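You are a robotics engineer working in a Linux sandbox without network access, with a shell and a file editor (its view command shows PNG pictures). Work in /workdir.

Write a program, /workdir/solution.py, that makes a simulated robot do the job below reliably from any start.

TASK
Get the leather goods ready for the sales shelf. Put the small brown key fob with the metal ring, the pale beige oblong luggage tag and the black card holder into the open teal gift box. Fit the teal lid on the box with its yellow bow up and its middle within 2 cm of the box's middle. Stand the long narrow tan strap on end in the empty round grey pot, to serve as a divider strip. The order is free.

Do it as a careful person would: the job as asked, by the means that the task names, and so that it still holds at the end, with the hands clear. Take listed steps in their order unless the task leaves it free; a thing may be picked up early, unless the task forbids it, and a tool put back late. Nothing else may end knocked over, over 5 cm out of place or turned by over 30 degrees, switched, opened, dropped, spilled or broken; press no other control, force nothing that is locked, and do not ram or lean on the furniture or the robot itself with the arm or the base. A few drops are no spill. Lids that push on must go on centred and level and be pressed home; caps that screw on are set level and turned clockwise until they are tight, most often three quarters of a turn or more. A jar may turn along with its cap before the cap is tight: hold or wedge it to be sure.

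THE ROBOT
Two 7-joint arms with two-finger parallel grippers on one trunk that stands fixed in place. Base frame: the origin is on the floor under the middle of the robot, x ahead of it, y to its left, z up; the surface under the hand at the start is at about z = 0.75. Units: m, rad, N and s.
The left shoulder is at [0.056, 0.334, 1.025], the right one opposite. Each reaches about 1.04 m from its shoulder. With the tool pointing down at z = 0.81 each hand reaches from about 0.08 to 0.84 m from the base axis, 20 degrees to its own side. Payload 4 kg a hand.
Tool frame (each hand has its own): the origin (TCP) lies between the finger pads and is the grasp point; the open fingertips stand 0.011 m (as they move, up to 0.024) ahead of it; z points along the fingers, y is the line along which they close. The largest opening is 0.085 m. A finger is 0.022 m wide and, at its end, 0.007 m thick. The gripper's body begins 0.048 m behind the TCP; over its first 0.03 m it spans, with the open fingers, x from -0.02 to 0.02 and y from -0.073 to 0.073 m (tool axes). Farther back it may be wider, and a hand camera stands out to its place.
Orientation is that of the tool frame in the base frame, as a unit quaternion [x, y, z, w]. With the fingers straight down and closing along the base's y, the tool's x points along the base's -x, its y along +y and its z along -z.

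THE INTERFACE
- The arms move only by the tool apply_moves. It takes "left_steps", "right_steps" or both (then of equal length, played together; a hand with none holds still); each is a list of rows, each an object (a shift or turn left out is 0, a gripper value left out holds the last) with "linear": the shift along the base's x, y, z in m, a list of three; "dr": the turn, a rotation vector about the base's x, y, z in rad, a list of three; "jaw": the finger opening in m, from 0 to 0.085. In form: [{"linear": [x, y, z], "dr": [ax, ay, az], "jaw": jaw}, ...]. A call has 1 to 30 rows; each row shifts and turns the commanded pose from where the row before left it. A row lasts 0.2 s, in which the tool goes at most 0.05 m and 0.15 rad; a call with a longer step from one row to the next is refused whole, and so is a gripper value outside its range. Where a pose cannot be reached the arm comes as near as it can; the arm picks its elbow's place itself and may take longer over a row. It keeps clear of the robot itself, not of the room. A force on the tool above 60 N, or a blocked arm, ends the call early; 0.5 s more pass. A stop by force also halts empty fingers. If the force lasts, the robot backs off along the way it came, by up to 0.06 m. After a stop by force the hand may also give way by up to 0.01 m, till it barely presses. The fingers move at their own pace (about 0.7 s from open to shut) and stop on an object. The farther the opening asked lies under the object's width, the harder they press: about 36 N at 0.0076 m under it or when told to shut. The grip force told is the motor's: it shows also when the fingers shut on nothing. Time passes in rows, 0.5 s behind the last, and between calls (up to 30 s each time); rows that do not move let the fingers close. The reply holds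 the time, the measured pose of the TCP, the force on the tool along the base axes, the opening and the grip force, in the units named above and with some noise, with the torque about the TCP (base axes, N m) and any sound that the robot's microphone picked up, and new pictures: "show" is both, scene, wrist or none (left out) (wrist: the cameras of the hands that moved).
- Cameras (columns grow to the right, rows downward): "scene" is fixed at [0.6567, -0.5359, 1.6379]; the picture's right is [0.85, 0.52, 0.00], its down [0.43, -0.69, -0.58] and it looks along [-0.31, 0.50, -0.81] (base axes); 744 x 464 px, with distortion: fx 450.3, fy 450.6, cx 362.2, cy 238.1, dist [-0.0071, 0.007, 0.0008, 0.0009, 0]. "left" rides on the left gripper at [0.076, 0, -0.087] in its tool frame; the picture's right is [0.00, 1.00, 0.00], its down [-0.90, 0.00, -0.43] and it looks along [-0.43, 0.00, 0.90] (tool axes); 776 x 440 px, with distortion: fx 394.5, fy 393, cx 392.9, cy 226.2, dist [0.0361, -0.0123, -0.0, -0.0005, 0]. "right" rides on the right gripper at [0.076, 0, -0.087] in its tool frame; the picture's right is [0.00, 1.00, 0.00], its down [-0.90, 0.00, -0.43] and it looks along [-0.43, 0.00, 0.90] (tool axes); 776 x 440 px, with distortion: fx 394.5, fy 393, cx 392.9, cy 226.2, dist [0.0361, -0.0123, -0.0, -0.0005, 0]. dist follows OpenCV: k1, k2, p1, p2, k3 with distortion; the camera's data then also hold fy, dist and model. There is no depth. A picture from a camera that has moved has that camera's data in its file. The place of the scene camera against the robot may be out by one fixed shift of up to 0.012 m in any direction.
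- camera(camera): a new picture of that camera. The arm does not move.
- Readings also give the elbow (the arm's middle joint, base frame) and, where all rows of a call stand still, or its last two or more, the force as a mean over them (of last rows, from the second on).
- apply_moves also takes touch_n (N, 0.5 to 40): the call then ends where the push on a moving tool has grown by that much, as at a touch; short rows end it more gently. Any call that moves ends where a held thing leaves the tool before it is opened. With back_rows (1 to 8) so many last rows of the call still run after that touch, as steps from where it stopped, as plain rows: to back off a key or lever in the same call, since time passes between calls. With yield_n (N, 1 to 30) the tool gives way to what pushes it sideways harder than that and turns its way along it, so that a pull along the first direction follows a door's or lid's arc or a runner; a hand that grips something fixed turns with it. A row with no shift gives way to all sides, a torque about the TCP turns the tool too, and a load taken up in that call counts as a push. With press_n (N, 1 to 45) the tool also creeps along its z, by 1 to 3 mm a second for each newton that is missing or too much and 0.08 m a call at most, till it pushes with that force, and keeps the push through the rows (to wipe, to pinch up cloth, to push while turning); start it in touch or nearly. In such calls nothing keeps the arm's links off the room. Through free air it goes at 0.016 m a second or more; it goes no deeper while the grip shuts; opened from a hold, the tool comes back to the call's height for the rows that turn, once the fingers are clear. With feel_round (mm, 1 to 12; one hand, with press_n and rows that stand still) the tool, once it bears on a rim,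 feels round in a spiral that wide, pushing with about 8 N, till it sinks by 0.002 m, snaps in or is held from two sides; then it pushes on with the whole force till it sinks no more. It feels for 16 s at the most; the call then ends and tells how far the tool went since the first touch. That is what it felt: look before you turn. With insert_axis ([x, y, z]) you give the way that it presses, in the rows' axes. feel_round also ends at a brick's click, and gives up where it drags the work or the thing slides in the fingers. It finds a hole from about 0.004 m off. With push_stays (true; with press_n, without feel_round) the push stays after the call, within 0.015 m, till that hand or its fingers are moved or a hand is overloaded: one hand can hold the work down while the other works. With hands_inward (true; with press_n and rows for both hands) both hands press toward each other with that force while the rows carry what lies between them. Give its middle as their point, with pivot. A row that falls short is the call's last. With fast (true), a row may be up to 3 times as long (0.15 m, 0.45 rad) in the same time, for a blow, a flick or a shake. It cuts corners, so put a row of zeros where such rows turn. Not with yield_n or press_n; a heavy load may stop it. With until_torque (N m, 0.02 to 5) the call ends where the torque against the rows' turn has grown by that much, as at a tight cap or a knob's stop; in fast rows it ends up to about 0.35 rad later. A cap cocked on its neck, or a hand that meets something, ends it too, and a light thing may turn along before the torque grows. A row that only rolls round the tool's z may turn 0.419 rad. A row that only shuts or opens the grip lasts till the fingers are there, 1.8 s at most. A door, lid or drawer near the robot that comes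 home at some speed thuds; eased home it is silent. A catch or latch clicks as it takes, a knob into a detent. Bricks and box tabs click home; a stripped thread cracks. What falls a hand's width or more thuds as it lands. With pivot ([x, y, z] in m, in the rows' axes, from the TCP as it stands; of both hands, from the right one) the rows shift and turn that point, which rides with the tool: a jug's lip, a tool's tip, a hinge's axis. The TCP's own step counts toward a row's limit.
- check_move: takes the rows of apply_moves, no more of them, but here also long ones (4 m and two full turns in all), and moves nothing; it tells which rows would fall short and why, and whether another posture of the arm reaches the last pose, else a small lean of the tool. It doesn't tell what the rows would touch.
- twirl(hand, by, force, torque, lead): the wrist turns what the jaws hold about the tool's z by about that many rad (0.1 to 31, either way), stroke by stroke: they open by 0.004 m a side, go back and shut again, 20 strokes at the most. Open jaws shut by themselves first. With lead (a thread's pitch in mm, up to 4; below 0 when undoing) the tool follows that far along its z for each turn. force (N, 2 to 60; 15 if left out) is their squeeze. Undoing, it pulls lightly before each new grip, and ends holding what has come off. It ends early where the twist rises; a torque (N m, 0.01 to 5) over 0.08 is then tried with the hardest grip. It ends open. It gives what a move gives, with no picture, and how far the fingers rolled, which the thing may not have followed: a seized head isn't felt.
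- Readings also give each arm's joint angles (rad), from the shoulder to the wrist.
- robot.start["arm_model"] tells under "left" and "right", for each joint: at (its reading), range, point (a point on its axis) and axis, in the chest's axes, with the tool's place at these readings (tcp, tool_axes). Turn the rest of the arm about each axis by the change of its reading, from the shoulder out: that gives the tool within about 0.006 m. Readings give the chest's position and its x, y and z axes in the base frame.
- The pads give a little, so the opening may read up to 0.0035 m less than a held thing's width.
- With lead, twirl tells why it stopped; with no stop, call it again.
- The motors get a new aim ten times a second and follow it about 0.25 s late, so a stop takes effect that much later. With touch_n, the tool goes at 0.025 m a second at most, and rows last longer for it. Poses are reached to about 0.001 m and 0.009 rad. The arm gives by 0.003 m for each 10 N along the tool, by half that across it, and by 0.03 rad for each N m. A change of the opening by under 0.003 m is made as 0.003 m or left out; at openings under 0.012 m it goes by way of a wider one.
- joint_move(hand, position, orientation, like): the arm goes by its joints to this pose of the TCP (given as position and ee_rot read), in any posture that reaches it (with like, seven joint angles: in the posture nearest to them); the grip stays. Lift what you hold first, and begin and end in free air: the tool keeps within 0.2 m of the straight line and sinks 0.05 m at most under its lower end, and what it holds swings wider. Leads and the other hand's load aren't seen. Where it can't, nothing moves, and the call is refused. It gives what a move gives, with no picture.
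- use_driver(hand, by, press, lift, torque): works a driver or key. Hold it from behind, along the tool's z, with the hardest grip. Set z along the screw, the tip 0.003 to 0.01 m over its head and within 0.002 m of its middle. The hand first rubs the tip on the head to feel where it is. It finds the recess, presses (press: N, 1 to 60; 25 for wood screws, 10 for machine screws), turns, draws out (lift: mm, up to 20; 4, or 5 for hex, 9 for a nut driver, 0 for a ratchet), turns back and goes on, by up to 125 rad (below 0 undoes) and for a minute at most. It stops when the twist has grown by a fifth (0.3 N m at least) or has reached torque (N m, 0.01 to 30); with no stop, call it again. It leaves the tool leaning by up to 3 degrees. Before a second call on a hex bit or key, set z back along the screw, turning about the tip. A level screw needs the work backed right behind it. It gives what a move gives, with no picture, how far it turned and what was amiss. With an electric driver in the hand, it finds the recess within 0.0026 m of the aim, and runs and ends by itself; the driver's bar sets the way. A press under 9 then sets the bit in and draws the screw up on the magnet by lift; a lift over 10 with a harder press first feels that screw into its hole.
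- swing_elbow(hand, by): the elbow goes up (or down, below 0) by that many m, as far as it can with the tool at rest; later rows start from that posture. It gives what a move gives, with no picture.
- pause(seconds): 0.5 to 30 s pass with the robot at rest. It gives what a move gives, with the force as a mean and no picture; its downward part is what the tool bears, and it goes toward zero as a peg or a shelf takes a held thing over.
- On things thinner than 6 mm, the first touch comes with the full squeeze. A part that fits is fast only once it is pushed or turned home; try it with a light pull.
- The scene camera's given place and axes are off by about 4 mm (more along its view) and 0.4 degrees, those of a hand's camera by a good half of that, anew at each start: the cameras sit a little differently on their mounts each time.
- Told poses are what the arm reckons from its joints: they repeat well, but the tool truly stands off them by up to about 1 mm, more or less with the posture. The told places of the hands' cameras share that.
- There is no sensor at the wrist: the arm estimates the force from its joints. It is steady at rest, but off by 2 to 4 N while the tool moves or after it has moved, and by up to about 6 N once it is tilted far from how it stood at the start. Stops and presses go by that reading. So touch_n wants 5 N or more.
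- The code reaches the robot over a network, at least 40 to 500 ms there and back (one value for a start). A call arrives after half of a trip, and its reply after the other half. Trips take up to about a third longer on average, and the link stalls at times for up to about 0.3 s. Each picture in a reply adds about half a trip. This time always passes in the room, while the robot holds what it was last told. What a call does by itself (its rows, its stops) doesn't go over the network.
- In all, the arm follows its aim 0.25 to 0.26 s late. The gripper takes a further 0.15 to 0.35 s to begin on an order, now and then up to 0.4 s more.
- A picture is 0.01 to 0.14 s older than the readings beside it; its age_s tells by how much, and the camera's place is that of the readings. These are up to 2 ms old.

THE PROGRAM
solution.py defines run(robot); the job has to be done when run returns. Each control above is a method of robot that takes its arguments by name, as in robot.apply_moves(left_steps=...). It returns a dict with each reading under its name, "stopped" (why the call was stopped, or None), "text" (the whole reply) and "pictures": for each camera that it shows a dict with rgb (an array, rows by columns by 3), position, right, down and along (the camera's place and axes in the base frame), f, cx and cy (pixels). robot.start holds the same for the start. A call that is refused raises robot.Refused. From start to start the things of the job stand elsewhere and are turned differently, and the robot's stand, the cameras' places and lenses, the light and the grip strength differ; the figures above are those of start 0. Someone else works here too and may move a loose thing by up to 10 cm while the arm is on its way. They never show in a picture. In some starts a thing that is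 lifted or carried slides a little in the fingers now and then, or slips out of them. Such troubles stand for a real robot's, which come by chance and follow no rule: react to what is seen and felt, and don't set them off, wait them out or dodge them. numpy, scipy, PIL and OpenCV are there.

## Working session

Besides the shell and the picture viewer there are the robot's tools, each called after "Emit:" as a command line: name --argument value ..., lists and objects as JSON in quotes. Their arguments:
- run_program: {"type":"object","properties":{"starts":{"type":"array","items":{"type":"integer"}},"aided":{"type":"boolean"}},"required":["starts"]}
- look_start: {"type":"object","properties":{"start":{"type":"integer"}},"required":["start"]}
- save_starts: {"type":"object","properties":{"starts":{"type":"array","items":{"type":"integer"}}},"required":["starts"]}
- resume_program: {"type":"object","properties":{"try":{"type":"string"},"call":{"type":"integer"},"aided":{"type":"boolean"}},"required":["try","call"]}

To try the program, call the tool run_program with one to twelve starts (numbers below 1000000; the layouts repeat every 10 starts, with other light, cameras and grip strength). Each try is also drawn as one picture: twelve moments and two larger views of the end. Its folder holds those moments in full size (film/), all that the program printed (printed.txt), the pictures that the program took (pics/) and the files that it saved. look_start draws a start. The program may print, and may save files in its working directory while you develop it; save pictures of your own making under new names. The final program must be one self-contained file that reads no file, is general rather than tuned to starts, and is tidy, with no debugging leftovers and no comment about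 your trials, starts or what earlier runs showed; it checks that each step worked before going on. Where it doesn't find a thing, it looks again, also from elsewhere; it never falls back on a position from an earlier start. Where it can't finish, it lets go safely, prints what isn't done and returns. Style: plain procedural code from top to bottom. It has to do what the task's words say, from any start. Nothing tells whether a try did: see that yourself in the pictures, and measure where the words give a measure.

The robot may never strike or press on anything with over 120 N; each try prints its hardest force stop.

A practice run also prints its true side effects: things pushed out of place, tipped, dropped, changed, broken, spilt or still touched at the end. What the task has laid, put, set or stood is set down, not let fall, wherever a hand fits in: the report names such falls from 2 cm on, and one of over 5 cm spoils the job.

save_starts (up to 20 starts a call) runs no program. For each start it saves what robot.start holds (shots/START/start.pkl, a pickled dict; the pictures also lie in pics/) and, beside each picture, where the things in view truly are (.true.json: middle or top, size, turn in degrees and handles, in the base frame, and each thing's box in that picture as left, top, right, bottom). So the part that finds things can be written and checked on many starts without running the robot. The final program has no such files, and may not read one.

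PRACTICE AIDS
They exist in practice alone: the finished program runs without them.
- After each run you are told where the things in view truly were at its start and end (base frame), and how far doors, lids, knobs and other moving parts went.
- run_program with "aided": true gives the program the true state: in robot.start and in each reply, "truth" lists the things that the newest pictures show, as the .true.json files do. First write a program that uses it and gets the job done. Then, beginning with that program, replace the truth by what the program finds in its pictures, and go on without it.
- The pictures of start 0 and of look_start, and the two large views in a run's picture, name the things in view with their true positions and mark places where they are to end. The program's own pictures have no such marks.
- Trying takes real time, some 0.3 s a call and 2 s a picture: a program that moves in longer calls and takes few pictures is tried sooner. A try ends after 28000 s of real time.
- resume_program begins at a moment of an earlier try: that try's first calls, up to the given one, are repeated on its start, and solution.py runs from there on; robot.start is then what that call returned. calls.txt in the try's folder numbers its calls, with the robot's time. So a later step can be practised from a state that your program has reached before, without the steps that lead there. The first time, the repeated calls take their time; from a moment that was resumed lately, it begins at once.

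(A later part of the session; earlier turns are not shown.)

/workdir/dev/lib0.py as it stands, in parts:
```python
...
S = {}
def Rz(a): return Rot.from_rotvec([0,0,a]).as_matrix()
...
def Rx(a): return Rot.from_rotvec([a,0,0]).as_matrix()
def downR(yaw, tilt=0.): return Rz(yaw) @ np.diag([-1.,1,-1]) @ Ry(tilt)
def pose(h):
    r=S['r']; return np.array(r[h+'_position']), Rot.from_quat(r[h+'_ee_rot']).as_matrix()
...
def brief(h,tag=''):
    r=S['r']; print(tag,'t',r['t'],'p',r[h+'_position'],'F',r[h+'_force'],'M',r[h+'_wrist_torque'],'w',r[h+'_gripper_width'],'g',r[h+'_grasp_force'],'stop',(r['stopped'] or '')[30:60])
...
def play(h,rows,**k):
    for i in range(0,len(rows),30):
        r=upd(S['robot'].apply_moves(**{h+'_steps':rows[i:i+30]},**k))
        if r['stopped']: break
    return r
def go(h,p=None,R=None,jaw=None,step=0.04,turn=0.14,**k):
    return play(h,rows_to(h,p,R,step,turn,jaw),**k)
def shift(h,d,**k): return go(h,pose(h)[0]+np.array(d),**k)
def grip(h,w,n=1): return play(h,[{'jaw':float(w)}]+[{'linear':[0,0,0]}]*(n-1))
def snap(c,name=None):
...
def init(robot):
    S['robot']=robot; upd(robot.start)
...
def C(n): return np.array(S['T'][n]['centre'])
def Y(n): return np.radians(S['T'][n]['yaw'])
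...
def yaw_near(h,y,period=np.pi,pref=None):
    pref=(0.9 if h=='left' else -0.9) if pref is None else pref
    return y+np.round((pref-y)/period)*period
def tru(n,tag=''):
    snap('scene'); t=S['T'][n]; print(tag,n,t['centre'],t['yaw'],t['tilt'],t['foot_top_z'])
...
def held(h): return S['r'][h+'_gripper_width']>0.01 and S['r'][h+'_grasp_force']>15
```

Emit:
run_program --starts '[1,2]' --aided true

```text
start 1: the program ran to its end; ended at 94 s after 94 calls; force stops 0; side effects: none; picture: runs/007_start1/film.png
truly, at the start (base frame, m): leather key fob middle [0.391, 0.277, 0.753], turned 133.0 degrees; gift box top [0.52, 0.077, 0.754], turned 3.0 degrees; leather luggage tag middle [0.503, -0.256, 0.751], turned -151.0 degrees; plain card holder middle [0.352, 0.38, 0.753], turned 3.0 degrees; box lid middle [0.548, -0.129, 0.776], turned -10.0 degrees; gift box middle [0.52, 0.077, 0.798], turned 3.0 degrees; leather strap middle [0.381, -0.004, 0.751], turned -54.0 degrees; brush pot top [0.442, -0.331, 0.754], turned -12.0 degrees; brush pot middle [0.442, -0.331, 0.792], turned -12.0 degrees; rivet press lever middle [0.778, 0.334, 1.039], turned to -0.0 degrees (shut 0.0, open 55.0); rivet press ram middle [0.74, 0.3, 0.895], slid to -0.0 (shut 0.0, open 0.026)
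truly, at the end (base frame, m): leather key fob middle [0.391, 0.277, 0.753], turned 133.0 degrees; gift box top [0.521, 0.073, 0.754], turned 4.0 degrees; leather luggage tag middle [0.503, -0.256, 0.751], turned -151.0 degrees; plain card holder middle [0.52, 0.085, 0.757], turned 3.0 degrees; box lid middle [0.52, 0.073, 0.847], turned 4.0 degrees; gift box middle [0.521, 0.073, 0.798], turned 4.0 degrees; leather strap middle [0.381, -0.004, 0.751], turned -54.0 degrees; brush pot top [0.442, -0.331, 0.754], turned -12.0 degrees; brown whisker middle [0.644, 0.155, 0.756], turned 74.0 degrees; brown whisker middle [0.663, 0.157, 0.756], turned -62.0 degrees; brown nose middle [0.651, 0.181, 0.755], turned 96.0 degrees; brown cat holder middle [0.644, 0.18, 0.753], turned 96.0 degrees; brown whisker middle [0.638, 0.204, 0.756], turned -62.0 degrees; crooked brown whisker middle [0.659, 0.209, 0.756], turned 144.0 degrees; memo pad middle [0.738, 0.056, 0.754], turned 136.0 degrees; pattern sheet middle [0.738, 0.046, 0.75], its own corners [[0.802, 0.049, 0.752], [0.756, 0.107, 0.75], [0.673, 0.042, 0.75], [0.719, -0.016, 0.75]], 100% lying open
truly, parts that move: rivet press lever turns from 0 (shut) to 55 (open) degrees: -0 at the start, -0 to -0 on the way, -0 at the end; rivet press ram slides from 0 (shut) to 26 (open) mm: -0 at the start, -0 to -0 on the way, -0 at the end
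 [0.24, 0.44, -0.04] w 0.0592 g 31.3 stop 
 plain card holder [0.351, 0.38, 0.853] 3.0 0 [0.849, 0.856]
touch t 42.8 p [0.3502, 0.3707, 0.7675] F [-1.1, -0.4, 4.5] M [-0.45, -0.13, -0.01] w 0.0697 g 0.9 stop the force on the tool changed 
shut t 45.4 p [0.3507, 0.3696, 0.7702] F [-0.9, -2.4, 9.2] M [-0.38, 0.22, 0.13] w 0.0592 g 31.9 stop 
 plain card holder [0.351, 0.378, 0.754] 3.0 0 [0.75, 0.757]
lift t 46.5 p [0.3501, 0.3719, 0.7879] F [1.5, 1.3, 2.7] M [-0.22, 0.33, 0.07] w 0.0592 g 31.8 stop 
 plain card holder [0.35, 0.38, 0.771] 4.0 1 [0.767, 0.775]
up t 49.6 p [0.3506, 0.3719, 0.8675] F [0.8, 0.7, 0.1] M [-0.07, 0.25, 0.06] w 0.0592 g 31.4 stop 
 plain card holder [0.35, 0.38, 0.851] 4.0 1 [0.847, 0.855]
in t 55.4 p [0.5203, 0.0761, 0.8174] F [-0.5, 1.6, 0.8] M [-0.24, 0.1, 0.18] w 0.0592 g 31.5 stop 
 plain card holder [0.519, 0.085, 0.801] 3.0 1 [0.797, 0.804]
 plain card holder [0.52, 0.085, 0.757] 2.0 0 [0.754, 0.761]
lid shut t 71.6 p [0.5479, -0.1283, 0.8035] F [-0.2, -0.8, 0.2] M [-0.01, 0.03, 0.03] w 0.018 g 32.0 stop 
 box lid [0.548, -0.128, 0.776] -9.0 0 [0.75, 0.802]
lid up t 73.5 p [0.5487, -0.1281, 0.9187] F [0.0, -1.6, -2.5] M [0.18, -0.03, -0.04] w 0.018 g 31.5 stop 
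 box lid [0.549, -0.128, 0.891] -9.0 0 [0.865, 0.917]
 box lid [0.519, 0.073, 0.892] 3.0 0 [0.866, 0.918]
over t 77.1 p [0.5198, 0.072, 0.907] F [0.2, -1.4, -1.1] M [0.07, 0.0, 0.03] w 0.018 g 31.3 stop 
 box lid [0.52, 0.072, 0.88] 3.0 0 [0.854, 0.906]
 gift box [0.52, 0.073, 0.798] 3.0 0 [0.75, 0.847]
lid down t 82.2 p [0.52, 0.0727, 0.8742] F [0.6, -1.5, 2.0] M [-0.06, 0.12, -0.04] w 0.018 g 31.9 stop : the force on the tool change
 box lid [0.52, 0.073, 0.847] 3.0 0 [0.821, 0.873]
 gift box [0.52, 0.073, 0.798] 3.0 0 [0.75, 0.847]
lid down t 85.0 p [0.5203, 0.0733, 0.8735] F [-0.2, -2.3, 2.6] M [0.17, -0.01, 0.04] w 0.018 g 31.9 stop  the force on the tool changed
 box lid [0.521, 0.073, 0.846] 3.0 0 [0.82, 0.872]
 gift box [0.52, 0.073, 0.798] 3.0 0 [0.75, 0.847]
+u t 87.6 p [0.5294, 0.0724, 0.8752] F [-0.4, -0.2, -2.1] M [-0.03, -0.07, 0.06] w 0.018 g 32.2 stop 
 box lid [0.53, 0.072, 0.848] 4.0 0 [0.822, 0.874]
 gift box [0.528, 0.072, 0.798] 4.0 0 [0.75, 0.847]
-u t 89.5 p [0.5198, 0.0727, 0.8754] F [1.1, -1.3, -1.3] M [0.13, 0.07, 0.06] w 0.018 g 31.6 stop 
 box lid [0.52, 0.073, 0.848] 4.0 0 [0.822, 0.874]
 gift box [0.521, 0.073, 0.798] 4.0 0 [0.75, 0.847]
 box lid [0.52, 0.073, 0.847] 4.0 0 [0.821, 0.873]
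 gift box [0.521, 0.073, 0.798] 4.0 0 [0.75, 0.847]

start 2: the program ran to its end; ended at 115 s after 88 calls; force stops 0; side effects: none; picture: runs/007_start2/film.png
truly, at the start (base frame, m): leather key fob middle [0.387, 0.355, 0.753], turned 179.0 degrees; gift box top [0.59, 0.1, 0.754], turned 90.0 degrees; leather luggage tag middle [0.434, -0.137, 0.751], turned -45.0 degrees; plain card holder middle [0.523, 0.244, 0.753], turned -88.0 degrees; box lid middle [0.612, -0.141, 0.776], turned 179.0 degrees; gift box middle [0.59, 0.1, 0.798], turned 90.0 degrees; leather strap middle [0.402, 0.027, 0.751], turned -10.0 degrees; brush pot top [0.457, -0.386, 0.754], turned -147.0 degrees; brush pot middle [0.457, -0.386, 0.792], turned -147.0 degrees; brown whisker middle [0.688, 0.204, 0.756], turned -62.0 degrees; brown whisker middle [0.694, 0.155, 0.756], turned 74.0 degrees; brown nose middle [0.701, 0.181, 0.755], turned 96.0 degrees; brown cat holder middle [0.694, 0.18, 0.753], turned 96.0 degrees; rivet press ram middle [0.79, 0.3, 0.895], slid to -0.0 (shut 0.0, open 0.026); rivet press lever middle [0.828, 0.334, 1.039], turned to -0.0 degrees (shut 0.0, open 55.0); crooked brown whisker middle [0.709, 0.209, 0.756], turned 144.0 degrees
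truly, at the end (base frame, m): leather key fob middle [0.387, 0.355, 0.753], turned 179.0 degrees; gift box top [0.587, 0.101, 0.754], turned 91.0 degrees; plain card holder middle [0.598, 0.1, 0.757], turned -90.0 degrees; box lid middle [0.587, 0.1, 0.847], turned -179.0 degrees; gift box middle [0.587, 0.101, 0.798], turned 91.0 degrees; leather strap middle [0.402, 0.027, 0.751], turned -10.0 degrees; brush pot top [0.457, -0.386, 0.754], turned -147.0 degrees; brown whisker middle [0.694, 0.155, 0.756], turned 74.0 degrees; brown whisker middle [0.713, 0.157, 0.756], turned -62.0 degrees; brown nose middle [0.701, 0.181, 0.755], turned 96.0 degrees; brown cat holder middle [0.694, 0.18, 0.753], turned 96.0 degrees; brown whisker middle [0.688, 0.204, 0.756], turned -62.0 degrees; crooked brown whisker middle [0.709, 0.209, 0.756], turned 144.0 degrees; memo pad middle [0.788, 0.056, 0.754], turned 136.0 degrees; pattern sheet middle [0.788, 0.046, 0.75], its own corners [[0.852, 0.049, 0.752], [0.806, 0.107, 0.75], [0.723, 0.042, 0.75], [0.769, -0.016, 0.75]], 100% lying open; order note middle [0.866, 0.087, 0.751], its own corners [[0.908, 0.039, 0.75], [0.897, 0.144, 0.75], [0.824, 0.136, 0.75], [0.835, 0.032, 0.754]], 100% lying open
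truly, parts that move: rivet press ram slides from 0 (shut) to 26 (open) mm: -0 at the start, -0 to -0 on the way, -0 at the end; rivet press lever turns from 0 (shut) to 55 (open) degrees: -0 at the start, -0 to -0 on the way, -0 at the end
 card holder [0.552, 0.236, 0.852] -85.0 0 [0.848, 0.856]
touch t 47.4 p [0.5425, 0.2361, 0.7669] F [-0.6, 0.3, 0.9] M [-0.08, 0.07, 0.07] w 0.0695 g 0.3 stop the force on the tool changed 
shut t 50.7 p [0.5426, 0.2354, 0.7697] F [-1.8, -0.5, 3.4] M [0.09, -0.05, 0.1] w 0.0593 g 22.7 stop 
 plain card holder [0.552, 0.236, 0.753] -85.0 0 [0.75, 0.757]
lift t 52.6 p [0.5421, 0.2353, 0.7878] F [-0.5, 0.4, -1.7] M [-0.08, -0.06, -0.13] w 0.0593 g 22.8 stop 
 plain card holder [0.551, 0.237, 0.772] -85.0 0 [0.768, 0.776]
up t 57.2 p [0.5424, 0.2359, 0.8679] F [0.7, -0.4, 0.2] M [0.17, 0.04, 0.05] w 0.0593 g 23.2 stop 
 plain card holder [0.551, 0.237, 0.852] -85.0 0 [0.848, 0.855]
in t 63.0 p [0.5896, 0.0995, 0.8191] F [-1.4, 0.6, -0.3] M [-0.09, -0.14, 0.09] w 0.0593 g 23.4 stop 
 plain card holder [0.598, 0.1, 0.803] -90.0 1 [0.799, 0.807]
 plain card holder [0.599, 0.1, 0.757] -90.0 0 [0.754, 0.761]
lid shut t 81.3 p [0.6119, -0.1408, 0.8036] F [0.6, 1.4, -1.6] M [-0.33, 0.09, -0.17] w 0.0179 g 23.1 stop 
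 box lid [0.612, -0.141, 0.776] -180.0 0 [0.75, 0.802]
lid up t 84.0 p [0.6119, -0.1413, 0.9196] F [-1.1, 0.8, -1.5] M [-0.04, 0.0, -0.03] w 0.0179 g 22.7 stop 
 box lid [0.612, -0.141, 0.892] -180.0 0 [0.865, 0.918]
 box lid [0.586, 0.1, 0.892] -180.0 0 [0.866, 0.919]
over t 89.9 p [0.5873, 0.0994, 0.907] F [-1.3, -0.2, -1.4] M [0.01, -0.19, -0.07] w 0.0179 g 22.6 stop 
 box lid [0.587, 0.1, 0.88] -180.0 0 [0.854, 0.906]
 gift box [0.587, 0.1, 0.798] 90.0 0 [0.75, 0.847]
lid down t 96.1 p [0.5872, 0.0995, 0.874] F [0.8, 0.5, 0.1] M [-0.02, 0.14, -0.12] w 0.0179 g 22.7 stop : the force on the tool change
 box lid [0.587, 0.1, 0.847] -179.0 0 [0.821, 0.873]
 gift box [0.587, 0.1, 0.798] 90.0 0 [0.75, 0.847]
lid down t 100.6 p [0.5876, 0.1002, 0.8736] F [0.6, -0.6, 1.6] M [0.0, 0.1, -0.1] w 0.0179 g 23.0 stop  the force on the tool changed
 box lid [0.588, 0.101, 0.847] -179.0 0 [0.821, 0.873]
 gift box [0.587, 0.1, 0.798] 90.0 0 [0.75, 0.847]
+u t 104.5 p [0.5865, 0.1092, 0.8752] F [-0.3, -0.2, -1.4] M [0.01, -0.12, 0.09] w 0.0179 g 22.9 stop 
 box lid [0.587, 0.11, 0.848] -179.0 0 [0.822, 0.875]
 gift box [0.587, 0.108, 0.798] 91.0 0 [0.75, 0.847]
-u t 108.0 p [0.587, 0.0993, 0.8763] F [-0.1, 0.7, -1.6] M [-0.04, 0.15, 0.03] w 0.0179 g 23.0 stop 
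 box lid [0.587, 0.1, 0.848] -179.0 0 [0.822, 0.875]
 gift box [0.587, 0.101, 0.798] 91.0 0 [0.75, 0.847]
 box lid [0.587, 0.1, 0.847] -179.0 0 [0.821, 0.873]
 gift box [0.587, 0.101, 0.798] 91.0 0 [0.75, 0.847]
```

```bash
cd /workdir; head -14 runs/007_start1/printed.txt; echo; head -16 runs/007_start2/printed.txt
```

```text
touch t 8.7 p [0.3525, 0.3708, 0.7675] F [-1.3, 1.9, 1.4] M [-0.27, -0.2, 0.08] w 0.0704 g 0.2 stop the force on the tool changed 
shut t 11.3 p [0.353, 0.3716, 0.7703] F [-1.2, 1.0, -0.1] M [-0.11, -0.13, 0.09] w 0.0592 g 31.7 stop 
 plain card holder [0.352, 0.38, 0.753] 3.0 0 [0.75, 0.757]
lift t 12.4 p [0.3527, 0.3712, 0.7903] F [0.0, 1.2, -0.2] M [-0.1, 0.12, 0.11] w 0.0592 g 32.2 stop 
 plain card holder [0.352, 0.38, 0.773] 3.0 0 [0.77, 0.777]
up t 15.5 p [0.3526, 0.3714, 0.8697] F [0.5, -0.5, -0.6] M [0.07, 0.14, -0.04] w 0.0592 g 31.5 stop 
 plain card holder [0.352, 0.379, 0.853] 3.0 0 [0.849, 0.856]
touch t 25.8 p [0.353, 0.3709, 0.7678] F [0.2, 2.3, 2.6] M [-0.44, 0.15, 0.2] w 0.0694 g 0.3 stop the force on the tool changed 
shut t 28.7 p [0.3524, 0.371, 0.7705] F [-0.2, 2.1, 4.6] M [-0.4, 0.17, 0.09] w 0.0592 g 31.9 stop 
 plain card holder [0.351, 0.38, 0.753] 3.0 0 [0.75, 0.757]
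lift t 29.8 p [0.352, 0.3714, 0.7897] F [1.7, 1.5, 0.4] M [-0.25, 0.34, 0.2] w 0.0592 g 25.8 stop 
 plain card holder [0.351, 0.38, 0.773] 3.0 0 [0.769, 0.776]
up t 32.9 p [0.3523, 0.3717, 0.8693] F [1.8, -1.5, 1.3] M [0.24, 0.44, -0.04] w 0.0592 g 31.3 stop 
 plain card holder [0.351, 0.38, 0.853] 3.0 0 [0.849, 0.856]

touch t 9.4 p [0.5146, 0.2441, 0.7681] F [0.5, -0.3, -0.1] M [0.13, 0.21, 0.13] w 0.0703 g 0.1 stop the force on the tool changed 
shut t 12.9 p [0.5184, 0.2439, 0.7767] F [2.0, -0.5, 8.5] M [0.15, -0.18, -0.06] w 0.0 g 12.9 stop 
 plain card holder [0.552, 0.235, 0.753] -85.0 0 [0.75, 0.757]
lift t 14.6 p [0.5134, 0.2437, 0.7896] F [-0.1, 0.1, -2.3] M [-0.07, 0.04, -0.14] w 0.0 g 18.8 stop the held thing left the tool; 
 plain card holder [0.551, 0.235, 0.753] -85.0 0 [0.75, 0.757]
touch t 24.8 p [0.5432, 0.234, 0.7666] F [-1.0, 0.3, 1.3] M [0.06, 0.12, 0.22] w 0.0707 g 0.7 stop the force on the tool changed 
shut t 28.2 p [0.543, 0.2338, 0.7696] F [-1.0, -0.5, 1.7] M [0.04, -0.17, -0.01] w 0.0593 g 22.8 stop 
 plain card holder [0.552, 0.235, 0.754] -85.0 0 [0.75, 0.757]
lift t 30.0 p [0.5427, 0.2338, 0.7886] F [-0.2, 0.4, -0.9] M [-0.07, 0.12, -0.04] w 0.0593 g 22.7 stop 
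 plain card holder [0.551, 0.236, 0.772] -85.0 0 [0.769, 0.776]
up t 34.4 p [0.5427, 0.2336, 0.8682] F [0.6, -0.1, -0.3] M [0.03, 0.02, 0.1] w 0.0593 g 22.7 stop 
 plain card holder [0.552, 0.236, 0.852] -85.0 0 [0.848, 0.856]
touch t 47.4 p [0.5425, 0.2361, 0.7669] F [-0.6, 0.3, 0.9] M [-0.08, 0.07, 0.07] w 0.0695 g 0.3 stop the force on the tool changed 
shut t 50.7 p [0.5426, 0.2354, 0.7697] F [-1.8, -0.5, 3.4] M [0.09, -0.05, 0.1] w 0.0593 g 22.7 stop 
 plain card holder [0.552, 0.236, 0.753] -85.0 0 [0.75, 0.757]
lift t 52.6 p [0.5421, 0.2353, 0.7878] F [-0.5, 0.4, -1.7] M [-0.08, -0.06, -0.13] w 0.0593 g 22.8 stop 
```

```bash
cd /workdir
cat > dev/opt_box.py <<'E'
import numpy as np
from scipy.spatial.transform import Rotation as Rot
from scipy.optimize import differential_evolution, minimize
def tip(w): return 0.011+np.sqrt(0.0575**2-(0.037-(0.085-w)/2)**2)-0.044
def seg(a,b,n=12): return np.linspace(a,b,n)
def hand(w):
    t=tip(w); P=[]
    y1=0.0682-(0.085-w)/2; z1=t-0.051
    # driver end
    al=np.linspace(-0.2,0.8,200); e=np.stack([0.0306+0.0317*np.cos(al),0.0549+0.0317*np.sin(al)-0.1384],1)
    e=e[np.argmin(abs(np.hypot(e[:,0]-y1,e[:,1]-z1)-0.0477))]
    for s in (-1,1):
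        for x in (-1,1):
            P+=[seg([x*.011,s*(w/2+.007),t],[x*.011,s*(w/2+.014),t-.035]),seg([x*.0135,s*(w/2+.014),t-.033],[x*.0135,s*(y1+.004),z1+.0045]),seg([x*.0135,s*(y1+.0057),z1],[x*.0135,s*(e[0]+.0057),e[1]],20)]
            P+=[seg([x*.0195,s*(y1-.018+.005),z1+.0065],[x*.0195,s*.018,-.078])]
    for x in np.linspace(.06,.096,8):
        for y in (-.021,.021): P+=[[[x,y,-.082-(abs(x-.082))*.45]]]
    for x in np.linspace(-.065,-.03,8):
        for y in (-.02,.02): P+=[[[x,y,-.085]]]
    return np.vstack(P)
def rect(x0,x1,y0,y1,z,r):
    a=np.linspace(0,np.pi/2,5); return np.vstack([np.stack([cx+r*np.cos(a+k*np.pi/2),cy+r*np.sin(a+k*np.pi/2),0*a+z],1) for k,(cx,cy) in enumerate([(x1-r,y1-r),(x0+r,y1-r),(x0+r,y0+r),(x1-r,y0+r)])])
items={'fob':(0.022,rect(-.044,.029,-.013,.013,tip(.022),.01),[ -0.005,0,tip(.022)]),
 'tag':(0.06,rect(-.05,.05,-.03,.03,tip(.06),.005),[0,0,tip(.06)]),
 'card':(0.0592,np.vstack([rect(-.051,.051,-.0297,.037,tip(.0592),.003),[[.041,.0455,tip(.0592)],[-.041,.0455,tip(.0592)]]]),[0,.004,tip(.0592)])}
for name,(w,I,com) in items.items():
    H=np.vstack([hand(w),hand(w+0.007)])
    for fall in [0.002,0.01,0.015,0.02,0.025,0.03,0.035,0.04]:
        def clr(q):
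            R=Rot.from_euler('ZYX',[q[2],q[4],q[3]]).as_matrix()@np.diag([-1,1,-1])
            o=np.array([q[0],q[1],fall-(R@com)[2]])
            P=np.vstack([H,I])@R.T+o
            m=np.max(abs(P[:,:2]),1)
            d=np.maximum(abs(m-0.06375)-0.00175,P[:,2]-0.093)
            d[:len(H)-32*0]=d[:len(H)]
            ins=np.maximum(0.062-m,P[:,2]-0.093)
            return min(ins.min(),0.01+10*P[:,2].min())
        r=differential_evolution(lambda q:-clr(q),[(-.03,.03),(-.03,.03),(0,np.pi/4),(-.6,.6),(-.5,.5)],seed=1,tol=1e-4,maxiter=150,popsize=14)
        print(name,fall,'clear %.1f mm'%(-r.fun*1e3),np.round(r.x[:2],4),np.round(np.degrees(r.x[2:]),1))
E
python3 dev/opt_box.py
```

```text
fob 0.002 clear 7.1 mm [-0.0068  0.0069] [45.   7.3 -0. ]
fob 0.01 clear 9.2 mm [ 0.0125 -0.02  ] [ 43.8 -18.2   4.7]
fob 0.015 clear 9.1 mm [-0.0005  0.0042] [45.   2.1 -2.4]
fob 0.02 clear 10.6 mm [-0.0051 -0.0028] [45.   1.1  5.1]
fob 0.025 clear 11.7 mm [-0.0025 -0.0003] [45.   1.1  2.1]
fob 0.03 clear 12.8 mm [-0.0027 -0.0027] [45.   0.   4.4]
fob 0.035 clear 14.2 mm [-0.0041 -0.002 ] [45.   1.2  4.8]
fob 0.04 clear 15.3 mm [-0.0037 -0.0038] [45.  -0.1  6.5]
tag 0.002 clear 4.7 mm [0.0022 0.0009] [45.  -0.6 -1.7]
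tag 0.01 clear 5.0 mm [0.0019 0.0009] [45.  -0.5 -1.7]
tag 0.015 clear 5.3 mm [0.0017 0.0006] [45.  -0.7 -1.5]
tag 0.02 clear 5.5 mm [-0.0002  0.0015] [45.   1.1 -1. ]
tag 0.025 clear 5.7 mm [ 0.0005 -0.0012] [45.  -1.2  0.6]
tag 0.03 clear 5.9 mm [ 0.001  -0.0004] [45.  -1.1 -0.5]
tag 0.035 clear 6.1 mm [-0.0005  0.0006] [45.  1. -0.]
tag 0.04 clear 6.3 mm [-0.0004  0.0004] [45.   0.8 -0. ]
card 0.002 clear 3.5 mm [ 0.0019 -0.0019] [45.  -3.1 -0. ]
card 0.01 clear 3.6 mm [ 0.0018 -0.0018] [45.  -3.7 -0. ]
card 0.015 clear 3.6 mm [ 0.0017 -0.0017] [45.  -4.2 -0. ]
card 0.02 clear 3.6 mm [ 0.0015 -0.0015] [45.  -4.7 -0. ]
card 0.025 clear 3.6 mm [ 0.0014 -0.0014] [45.  -5.3 -0. ]
card 0.03 clear 3.6 mm [ 0.0011 -0.0018] [44.5 -5.2 -1.2]
card 0.035 clear 3.7 mm [ 0.0011 -0.0011] [45.  -6.4 -0. ]
card 0.04 clear 3.7 mm [ 0.0009 -0.0009] [45.  -7.3 -0. ]
```

```bash
cd /workdir
cat >> dev/lib0.py <<'E'
def rot(a): return downR(a[0],a[1])@Rx(a[2])
def path(h,p,a,step=0.04,turn=0.14):
    p0,R0=pose(h); a0=S.setdefault('a',{}).get(h,np.zeros(3)); a=np.array(a,float); p=np.array(p,float)
    n=max(1,int(np.ceil(max(np.linalg.norm(p-p0)/step,np.linalg.norm(a-a0)*1.2/turn))))
    rows=[]
    for i in range(1,n+1):
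        R=rot(a0+(a-a0)*i/n); rows.append({'linear':((p-p0)/n).tolist(),'dr':Rot.from_matrix(R@R0.T).as_rotvec().tolist()}); R0=R
    return rows
def mv(h,p,a,jaw=None,step=0.04,**k):
    rows=path(h,p,a,step); S['a'][h]=np.array(a,float)
    if jaw is not None: rows[0]['jaw']=jaw
    return play(h,rows,**k)
def pick2(h,c,a,width,w0):
    R=rot(a); p=np.array([c[0],c[1],0.75])-R[:,2]*tip(width); p[2]+=0.011*abs(np.sin(a[1]))+0.035*abs(np.sin(a[2]))
    mv(h,[p[0],p[1],0.93],a,jaw=w0); mv(h,p+[0,0,0.004],a); shift(h,[0,0,-0.014],touch_n=5,step=0.002); brief(h,'touch')
    play(h,[{'linear':[0,0,tip(width)-tip(w0)-0.0005]}]); grip(h,0,3); brief(h,'shut')
    play(h,[{'linear':[0,0,0.01]}]*2); shift(h,[0,0,0.13]); brief(h,'lift'); return held(h)
def into_box(h,n,w,side=0):
    tru(n); box=C('gift box'); by=Y('gift box'); a=S['a'][h].copy()
    a[0]=yaw_near(h,by,np.pi/2,a[0]); 
    mv(h,[box[0],box[1],0.92],a); mv(h,[box[0],box[1],0.85],a); 
    a[0]+=np.pi/4*(1 if h=='left' else -1); p=box+rot(a)[:,1]*side; 
    mv(h,[p[0],p[1],0.85],a); brief(h,'turned'); snap(h,n+'_turned')
    shift(h,[0,0,-0.09],touch_n=5,step=0.004); brief(h,'down'); tru(n); tru('gift box'); snap(h,n+'_down')
    grip(h,w+0.007,3); shift(h,[0,0,0.15],step=0.02); snap(h,n+'_done'); tru(n); tru('gift box')
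E
cat > dev/e7.py <<'E'
def run(robot):
    init(robot)
    h='left'; n='leather key fob'; y=Y(n)
    mv('right',[0.4,-0.3,1.05],[0,0,0])
    if pick2(h,C(n)-0.011*np.array([np.cos(y),np.sin(y),0])*(-1),[yaw_near(h,y),0,0],0.022,0.036): into_box(h,n,0.022)
    n='plain card holder'; y0=Y(n); y=yaw_near(h,y0); v=np.array([-np.sin(y0),np.cos(y0),0]); s=np.sign(downR(y)[:,1]@v)
    if pick2(h,C(n)-v*0.008,[y,0,-s*0.035],0.0592,0.07): into_box(h,n,0.0592,-s*0.0026)
    mv(h,[0.4,0.35,1.05],[0.5,0,0])
    h='right'; n='leather luggage tag'
    if pick2(h,C(n),[yaw_near(h,Y(n)+np.pi/2),0,0],0.06,0.072): into_box(h,n,0.06)
    n='box lid'; c=C(n); y=yaw_near(h,Y(n)+np.radians(9))
    mv(h,[c[0],c[1],0.93],[y,0,0],jaw=0.04); go(h,[c[0],c[1],0.81]); shift(h,[0,0,-0.02],touch_n=5,step=0.002)
    play(h,[{'linear':[0,0,0.003]}]); grip(h,0,3); shift(h,[0,0,0.115],step=0.02); brief(h,'lid up'); tru(n)
    if held(h) and S['T'][n]['tilt']<2:
      off=C(n)-pose(h)[0]; off[2]-=0.026
      dy=yaw_near(h,Y('gift box')-Y(n),np.pi/2,0); R0=Rz(dy)@pose(h)[1]; off0=Rz(dy)@off; S['a'][h][0]+=dy
      for ex,ey,eyaw in [(0.0035,-0.0035,0),(-0.003,-0.003,0.015),(0.003,0.003,-0.015)]:
        tru('gift box'); box=C('gift box'); by=Y('gift box'); u=np.array([np.cos(by),np.sin(by),0]); v=np.array([-np.sin(by),np.cos(by),0])
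        b=box+ex*u+ey*v; b[2]=0.847; d=u+v
        T=Rot.from_rotvec(np.cross([0,0,1],d)/np.sqrt(2)*np.radians(6)).as_matrix()@Rz(eyaw)
        def lid_at(p,T,**k): return go(h,p-T@off0,T@R0,**k)
        lid_at(b+d*0.003+[0,0,0.03],T); lid_at(b+d*0.003+[0,0,0.004],T,step=0.004,touch_n=6); brief(h,'corner')
        lid_at(b-d*0.0045+[0,0,0.004],T,step=0.003); brief(h,'pushed'); tru(n); tru('gift box')
        lid_at(b-d*0.003+[0,0,0.004],T,step=0.003)
        lid_at(b-d*0.003+[0,0,-0.006],Rz(eyaw),step=0.002,turn=0.03,touch_n=6); brief(h,'level')
        shift(h,[0,0,-0.03],touch_n=6,step=0.003); brief(h,'seat'); tru(n); tru('gift box')
        if eyaw>=0: shift(h,[0,0,0.05],step=0.01)
    grip(h,0.04,3); shift(h,[0,0,0.1])
    n='leather strap'; y=yaw_near(h,Y(n)+np.pi/2,pref=-np.pi); d=np.array([np.cos(y),np.sin(y),0])
    th=np.radians(20)
    if not pick2(h,C(n)-d*0.05,[y,-th,0],0.03,0.044): return
    tru(n); snap(h,'strap_held'); tru('brush pot'); pot=C('brush pot') if 'brush pot' in S['T'] else np.array([0.68,-0.25,0.79])
    tilt=np.pi/2-th-np.radians(12); end=np.array([0,0,tip(0.03)])+0.115*np.array([-np.cos(th),0,np.sin(th)])
    shift(h,[0,0,0.08])
    ok=[]
    for yy in [-180,-150,-210,-120,-240,-90,-270]:
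        a=[np.radians(yy),tilt,0]; p=np.array([pot[0],pot[1],0.86])-rot(a)@end
        rows=path(h,p,a,step=0.2,turn=0.3)+[{'linear':[0,0,-0.11]}]
        t=robot.check_move(right_steps=rows)['text']; print(yy,t[:150])
        if 'every row' in t: ok.append((p,a))
    p,a=ok[0]; mv(h,p,a); brief(h,'over pot'); snap(h,'strap_over'); tru(n)
    shift(h,[0,0,-0.115],step=0.005,touch_n=5); brief(h,'strap down'); tru(n); snap(h,'strap_down')
    grip(h,0.05,3); tru(n); shift(h,-rot(a)[:,2]*0.06,step=0.02); snap(h,'strap_done'); tru(n)
E
sed -i "s/def tru(n,tag=''):/def tru(n,tag=''):\n    if n not in S['T']: return/" dev/lib0.py
cat dev/lib0.py dev/e7.py > solution.py
```

```text
(no output)
```

Emit:
run_program --starts '[1,9]' --aided true

```text
start 1: the program ran to its end; ended at 150 s after 116 calls; force stops 1, the hardest at 76 N; side effects: none; picture: runs/008_start1/film.png
truly, at the start (base frame, m): leather key fob middle [0.391, 0.277, 0.753], turned 133.0 degrees; gift box top [0.52, 0.077, 0.754], turned 3.0 degrees; leather luggage tag middle [0.503, -0.256, 0.751], turned -151.0 degrees; plain card holder middle [0.352, 0.38, 0.753], turned 3.0 degrees; box lid middle [0.548, -0.129, 0.776], turned -10.0 degrees; gift box middle [0.52, 0.077, 0.798], turned 3.0 degrees; leather strap middle [0.381, -0.004, 0.751], turned -54.0 degrees; brush pot top [0.442, -0.331, 0.754], turned -12.0 degrees; brush pot middle [0.442, -0.331, 0.792], turned -12.0 degrees; rivet press lever middle [0.778, 0.334, 1.039], turned to -0.0 degrees (shut 0.0, open 55.0); rivet press ram middle [0.74, 0.3, 0.895], slid to -0.0 (shut 0.0, open 0.026)
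truly, at the end (base frame, m): leather key fob middle [0.548, 0.048, 0.757], turned 135.0 degrees; gift box top [0.522, 0.079, 0.753], turned 2.0 degrees; plain card holder middle [0.477, 0.199, 0.752], turned 15.0 degrees; box lid middle [0.522, 0.08, 0.844], turned 1.0 degrees; gift box middle [0.522, 0.079, 0.797], turned 2.0 degrees; leather strap middle [0.381, -0.004, 0.751], turned -54.0 degrees; brush pot top [0.442, -0.331, 0.754], turned -12.0 degrees; brown whisker middle [0.644, 0.155, 0.756], turned 74.0 degrees; brown whisker middle [0.663, 0.157, 0.756], turned -62.0 degrees; brown cat holder middle [0.644, 0.18, 0.753], turned 96.0 degrees; brown nose middle [0.651, 0.181, 0.755], turned 96.0 degrees; brown whisker middle [0.638, 0.204, 0.756], turned -62.0 degrees; crooked brown whisker middle [0.659, 0.209, 0.756], turned 144.0 degrees; rivet press ram middle [0.74, 0.3, 0.895], slid to -0.0 (shut 0.0, open 0.026); rivet press lever middle [0.778, 0.334, 1.039], turned to -0.0 degrees (shut 0.0, open 55.0); memo pad middle [0.738, 0.056, 0.754], turned 136.0 degrees
truly, parts that move: rivet press lever turns from 0 (shut) to 55 (open) degrees: -0 at the start, -0 to -0 on the way, -0 at the end; rivet press ram slides from 0 (shut) to 26 (open) mm: -0 at the start, -0 to -0 on the way, -0 at the end
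]
 gift box [0.52, 0.077, 0.798] 3.0 0 [0.75, 0.847]
corner t 103.5 p [0.5301, 0.0805, 0.9049] F [0.0, -1.6, -0.8] M [0.2, -0.01, -0.01] w 0.018 g 31.9 stop 
pushed t 105.0 p [0.5241, 0.0729, 0.9059] F [1.2, -1.2, -1.7] M [0.2, 0.2, -0.11] w 0.018 g 31.3 stop 
 box lid [0.522, 0.071, 0.877] 2.0 6 [0.842, 0.913]
 gift box [0.519, 0.07, 0.798] 2.0 0 [0.75, 0.847]
level t 108.1 p [0.5225, 0.0718, 0.9007] F [-0.4, -0.8, 0.5] M [-0.29, -0.06, -0.14] w 0.018 g 31.4 stop  the force on the tool changed
seat t 109.4 p [0.5233, 0.0726, 0.9008] F [-0.5, -1.4, 1.2] M [-0.02, 0.0, 0.06] w 0.018 g 31.3 stop  the force on the tool changed
 box lid [0.523, 0.072, 0.872] 3.0 1 [0.845, 0.9]
 gift box [0.519, 0.07, 0.798] 2.0 0 [0.75, 0.847]
 gift box [0.519, 0.07, 0.798] 2.0 0 [0.75, 0.847]
corner t 114.5 p [0.5233, 0.0739, 0.9051] F [0.2, -0.7, -1.1] M [0.06, 0.04, 0.01] w 0.018 g 32.4 stop 
pushed t 115.9 p [0.516, 0.0669, 0.9056] F [-0.7, 0.1, -0.9] M [-0.04, -0.1, 0.17] w 0.018 g 31.8 stop 
 box lid [0.514, 0.065, 0.877] 3.0 6 [0.842, 0.913]
 gift box [0.512, 0.063, 0.798] 3.0 0 [0.75, 0.847]
level t 118.7 p [0.5139, 0.0637, 0.8951] F [-0.3, -2.1, -1.4] M [0.26, 0.01, -0.05] w 0.018 g 31.6 stop 
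seat t 121.5 p [0.514, 0.0641, 0.8747] F [-1.7, -0.8, -1.4] M [0.02, -0.2, 0.01] w 0.018 g 31.7 stop : the force on the tool change
 box lid [0.514, 0.064, 0.846] 4.0 0 [0.82, 0.873]
 gift box [0.513, 0.064, 0.798] 4.0 0 [0.75, 0.847]
 gift box [0.513, 0.064, 0.798] 4.0 0 [0.75, 0.847]
corner t 126.6 p [0.5225, 0.0746, 0.9047] F [-0.1, -0.8, -0.8] M [0.1, -0.05, 0.01] w 0.018 g 32.0 stop 
pushed t 128.0 p [0.516, 0.0658, 0.9061] F [0.2, 0.0, -0.8] M [-0.12, 0.02, -0.12] w 0.018 g 32.0 stop 
 box lid [0.514, 0.064, 0.878] 2.0 6 [0.842, 0.914]
 gift box [0.513, 0.062, 0.798] 3.0 0 [0.75, 0.847]
level t 131.0 p [0.514, 0.065, 0.9001] F [0.1, 0.1, 1.8] M [-0.23, -0.17, -0.17] w 0.018 g 31.6 stop  the force on the tool changed
seat t 132.5 p [0.5143, 0.0656, 0.898] F [0.8, -0.5, -0.9] M [-0.13, 0.13, -0.1] w 0.0184 g 31.3 stop  the force on the tool changed
 box lid [0.514, 0.065, 0.87] 2.0 2 [0.841, 0.899]
 gift box [0.513, 0.062, 0.798] 2.0 0 [0.75, 0.847]
touch t 144.5 p [0.4298, 0.0344, 0.8273] F [0.2, -2.8, -0.3] M [0.31, 0.01, -0.06] w 0.0469 g 0.7 stop  the force on the tool changed
shut t 147.1 p [0.4303, 0.0343, 0.83] F [0.9, -2.6, 0.4] M [0.2, 0.07, -0.06] w 0.0 g 24.5 stop 
lift t 149.6 p [0.4297, 0.0338, 0.9791] F [0.2, 0.7, -1.1] M [-0.11, 0.03, 0.08] w 0.0 g 23.9 stop

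start 9: the program ran to its end; ended at 152 s after 116 calls; force stops 0; side effects: none; picture: runs/008_start9/film.png
truly, at the start (base frame, m): leather key fob middle [0.393, 0.31, 0.753], turned -132.0 degrees; gift box top [0.59, 0.15, 0.754], turned 90.0 degrees; leather luggage tag middle [0.392, -0.376, 0.751], turned 38.0 degrees; plain card holder middle [0.41, 0.185, 0.753], turned -54.0 degrees; box lid middle [0.558, -0.055, 0.776], turned -4.0 degrees; gift box middle [0.59, 0.15, 0.798], turned 90.0 degrees; leather strap middle [0.44, 0.071, 0.751], turned 98.0 degrees; brush pot middle [0.597, -0.3, 0.792], turned 61.0 degrees; rivet press ram middle [0.79, 0.35, 0.895], slid to -0.0 (shut 0.0, open 0.026); rivet press lever middle [0.828, 0.384, 1.039], turned to -0.0 degrees (shut 0.0, open 55.0); brown whisker middle [0.688, 0.255, 0.756], turned -62.0 degrees; brown whisker middle [0.694, 0.205, 0.756], turned 74.0 degrees; brown nose middle [0.701, 0.231, 0.755], turned 96.0 degrees; brown cat holder middle [0.693, 0.23, 0.753], turned 96.0 degrees; crooked brown whisker middle [0.709, 0.259, 0.756], turned 144.0 degrees; brown whisker middle [0.713, 0.207, 0.756], turned -62.0 degrees
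truly, at the end (base frame, m): gift box top [0.597, 0.152, 0.754], turned 92.0 degrees; plain card holder middle [0.601, 0.153, 0.763], turned -44.0 degrees; box lid middle [0.598, 0.152, 0.846], turned 2.0 degrees; gift box middle [0.597, 0.152, 0.798], turned 92.0 degrees; leather strap middle [0.44, 0.071, 0.751], turned 98.0 degrees; brown whisker middle [0.697, 0.206, 0.756], turned 74.0 degrees; brown whisker middle [0.717, 0.208, 0.756], turned -62.0 degrees; brown cat holder middle [0.697, 0.231, 0.753], turned 96.0 degrees; brown nose middle [0.704, 0.232, 0.755], turned 96.0 degrees; brown whisker middle [0.691, 0.256, 0.756], turned -62.0 degrees; crooked brown whisker middle [0.712, 0.26, 0.756], turned 144.0 degrees; memo pad middle [0.788, 0.107, 0.754], turned 136.0 degrees; pattern sheet middle [0.788, 0.096, 0.75], its own corners [[0.852, 0.099, 0.752], [0.806, 0.157, 0.75], [0.723, 0.092, 0.75], [0.769, 0.034, 0.75]], 100% lying open; leather patch middle [0.787, -0.053, 0.756], turned 105.0 degrees; leather patch middle [0.788, -0.051, 0.753], turned 104.0 degrees; leather patch middle [0.787, -0.055, 0.754], turned 107.0 degrees
truly, parts that move: rivet press ram slides from 0 (shut) to 26 (open) mm: -0 at the start, -0 to -0 on the way, -0 at the end; rivet press lever turns from 0 (shut) to 55 (open) degrees: -0 at the start, -0 to -0 on the way, -0 at the end
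6, 0.918]
 gift box [0.59, 0.15, 0.798] 90.0 0 [0.75, 0.847]
corner t 104.2 p [0.5825, 0.1556, 0.9104] F [-0.7, 0.8, -0.4] M [-0.26, 0.09, 0.12] w 0.0179 g 23.8 stop 
pushed t 105.7 p [0.589, 0.1521, 0.9069] F [-0.9, -0.8, 1.7] M [0.25, 0.23, 0.02] w 0.0179 g 23.4 stop 
 box lid [0.591, 0.15, 0.879] 1.0 4 [0.846, 0.912]
 gift box [0.59, 0.15, 0.798] 90.0 0 [0.75, 0.847]
level t 109.7 p [0.5919, 0.1495, 0.8994] F [-0.2, 0.4, 6.2] M [0.08, 0.2, -0.09] w 0.0179 g 23.5 stop 
seat t 111.1 p [0.5921, 0.1492, 0.8976] F [-1.4, 0.6, -1.3] M [-0.34, -0.09, -0.06] w 0.0179 g 23.7 stop  the force on the tool changed
 box lid [0.593, 0.148, 0.87] 1.0 3 [0.839, 0.9]
 gift box [0.589, 0.148, 0.798] 90.0 0 [0.75, 0.847]
 gift box [0.589, 0.148, 0.798] 90.0 0 [0.75, 0.847]
corner t 115.5 p [0.5838, 0.154, 0.9053] F [-0.2, 0.3, 0.8] M [-0.17, 0.12, -0.15] w 0.0179 g 23.7 stop 
pushed t 117.0 p [0.5919, 0.1448, 0.9057] F [-1.8, 1.4, 0.7] M [-0.03, 0.11, 0.14] w 0.0179 g 24.3 stop 
 box lid [0.594, 0.142, 0.878] 2.0 4 [0.846, 0.909]
 gift box [0.589, 0.148, 0.798] 90.0 0 [0.75, 0.847]
level t 119.9 p [0.5948, 0.1453, 0.9017] F [-0.5, -1.3, -0.7] M [0.35, -0.01, -0.15] w 0.0179 g 23.8 stop  the force on the tool changed
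seat t 121.3 p [0.5948, 0.146, 0.9008] F [-0.8, -2.0, 1.5] M [0.48, 0.06, -0.11] w 0.0179 g 24.6 stop  the force on the tool changed
 box lid [0.596, 0.145, 0.873] 2.0 1 [0.846, 0.9]
 gift box [0.589, 0.148, 0.798] 90.0 0 [0.75, 0.847]
 gift box [0.589, 0.148, 0.798] 90.0 0 [0.75, 0.847]
corner t 126.4 p [0.5784, 0.1587, 0.9048] F [1.1, -0.6, -0.6] M [0.17, 0.28, 0.01] w 0.0179 g 23.5 stop 
pushed t 127.8 p [0.5856, 0.1508, 0.9047] F [-0.6, 1.0, -0.9] M [-0.14, 0.15, 0.19] w 0.0179 g 24.1 stop 
 box lid [0.587, 0.148, 0.877] 1.0 3 [0.845, 0.908]
 gift box [0.589, 0.147, 0.798] 90.0 0 [0.75, 0.847]
level t 130.9 p [0.5882, 0.1487, 0.8953] F [-0.8, 0.4, -0.6] M [0.03, -0.04, -0.08] w 0.0179 g 23.7 stop 
seat t 133.7 p [0.5889, 0.149, 0.8748] F [-0.1, -0.7, 1.5] M [0.02, 0.28, 0.01] w 0.0179 g 24.8 stop : the force on the tool change
 box lid [0.59, 0.148, 0.847] 1.0 0 [0.821, 0.873]
 gift box [0.589, 0.148, 0.798] 91.0 0 [0.75, 0.847]
touch t 146.5 p [0.5053, 0.0869, 0.8147] F [-2.4, -2.1, 5.4] M [0.2, -0.21, -0.1] w 0.0442 g 0.5 stop  the force on the tool changed
shut t 149.3 p [0.5053, 0.0866, 0.8146] F [-1.0, -1.4, 4.7] M [0.24, -0.06, -0.06] w 0.0 g 13.5 stop 
lift t 151.8 p [0.5051, 0.0861, 0.9631] F [0.2, -0.1, -0.5] M [0.0, 0.01, -0.1] w 0.0 g 17.7 stop
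```

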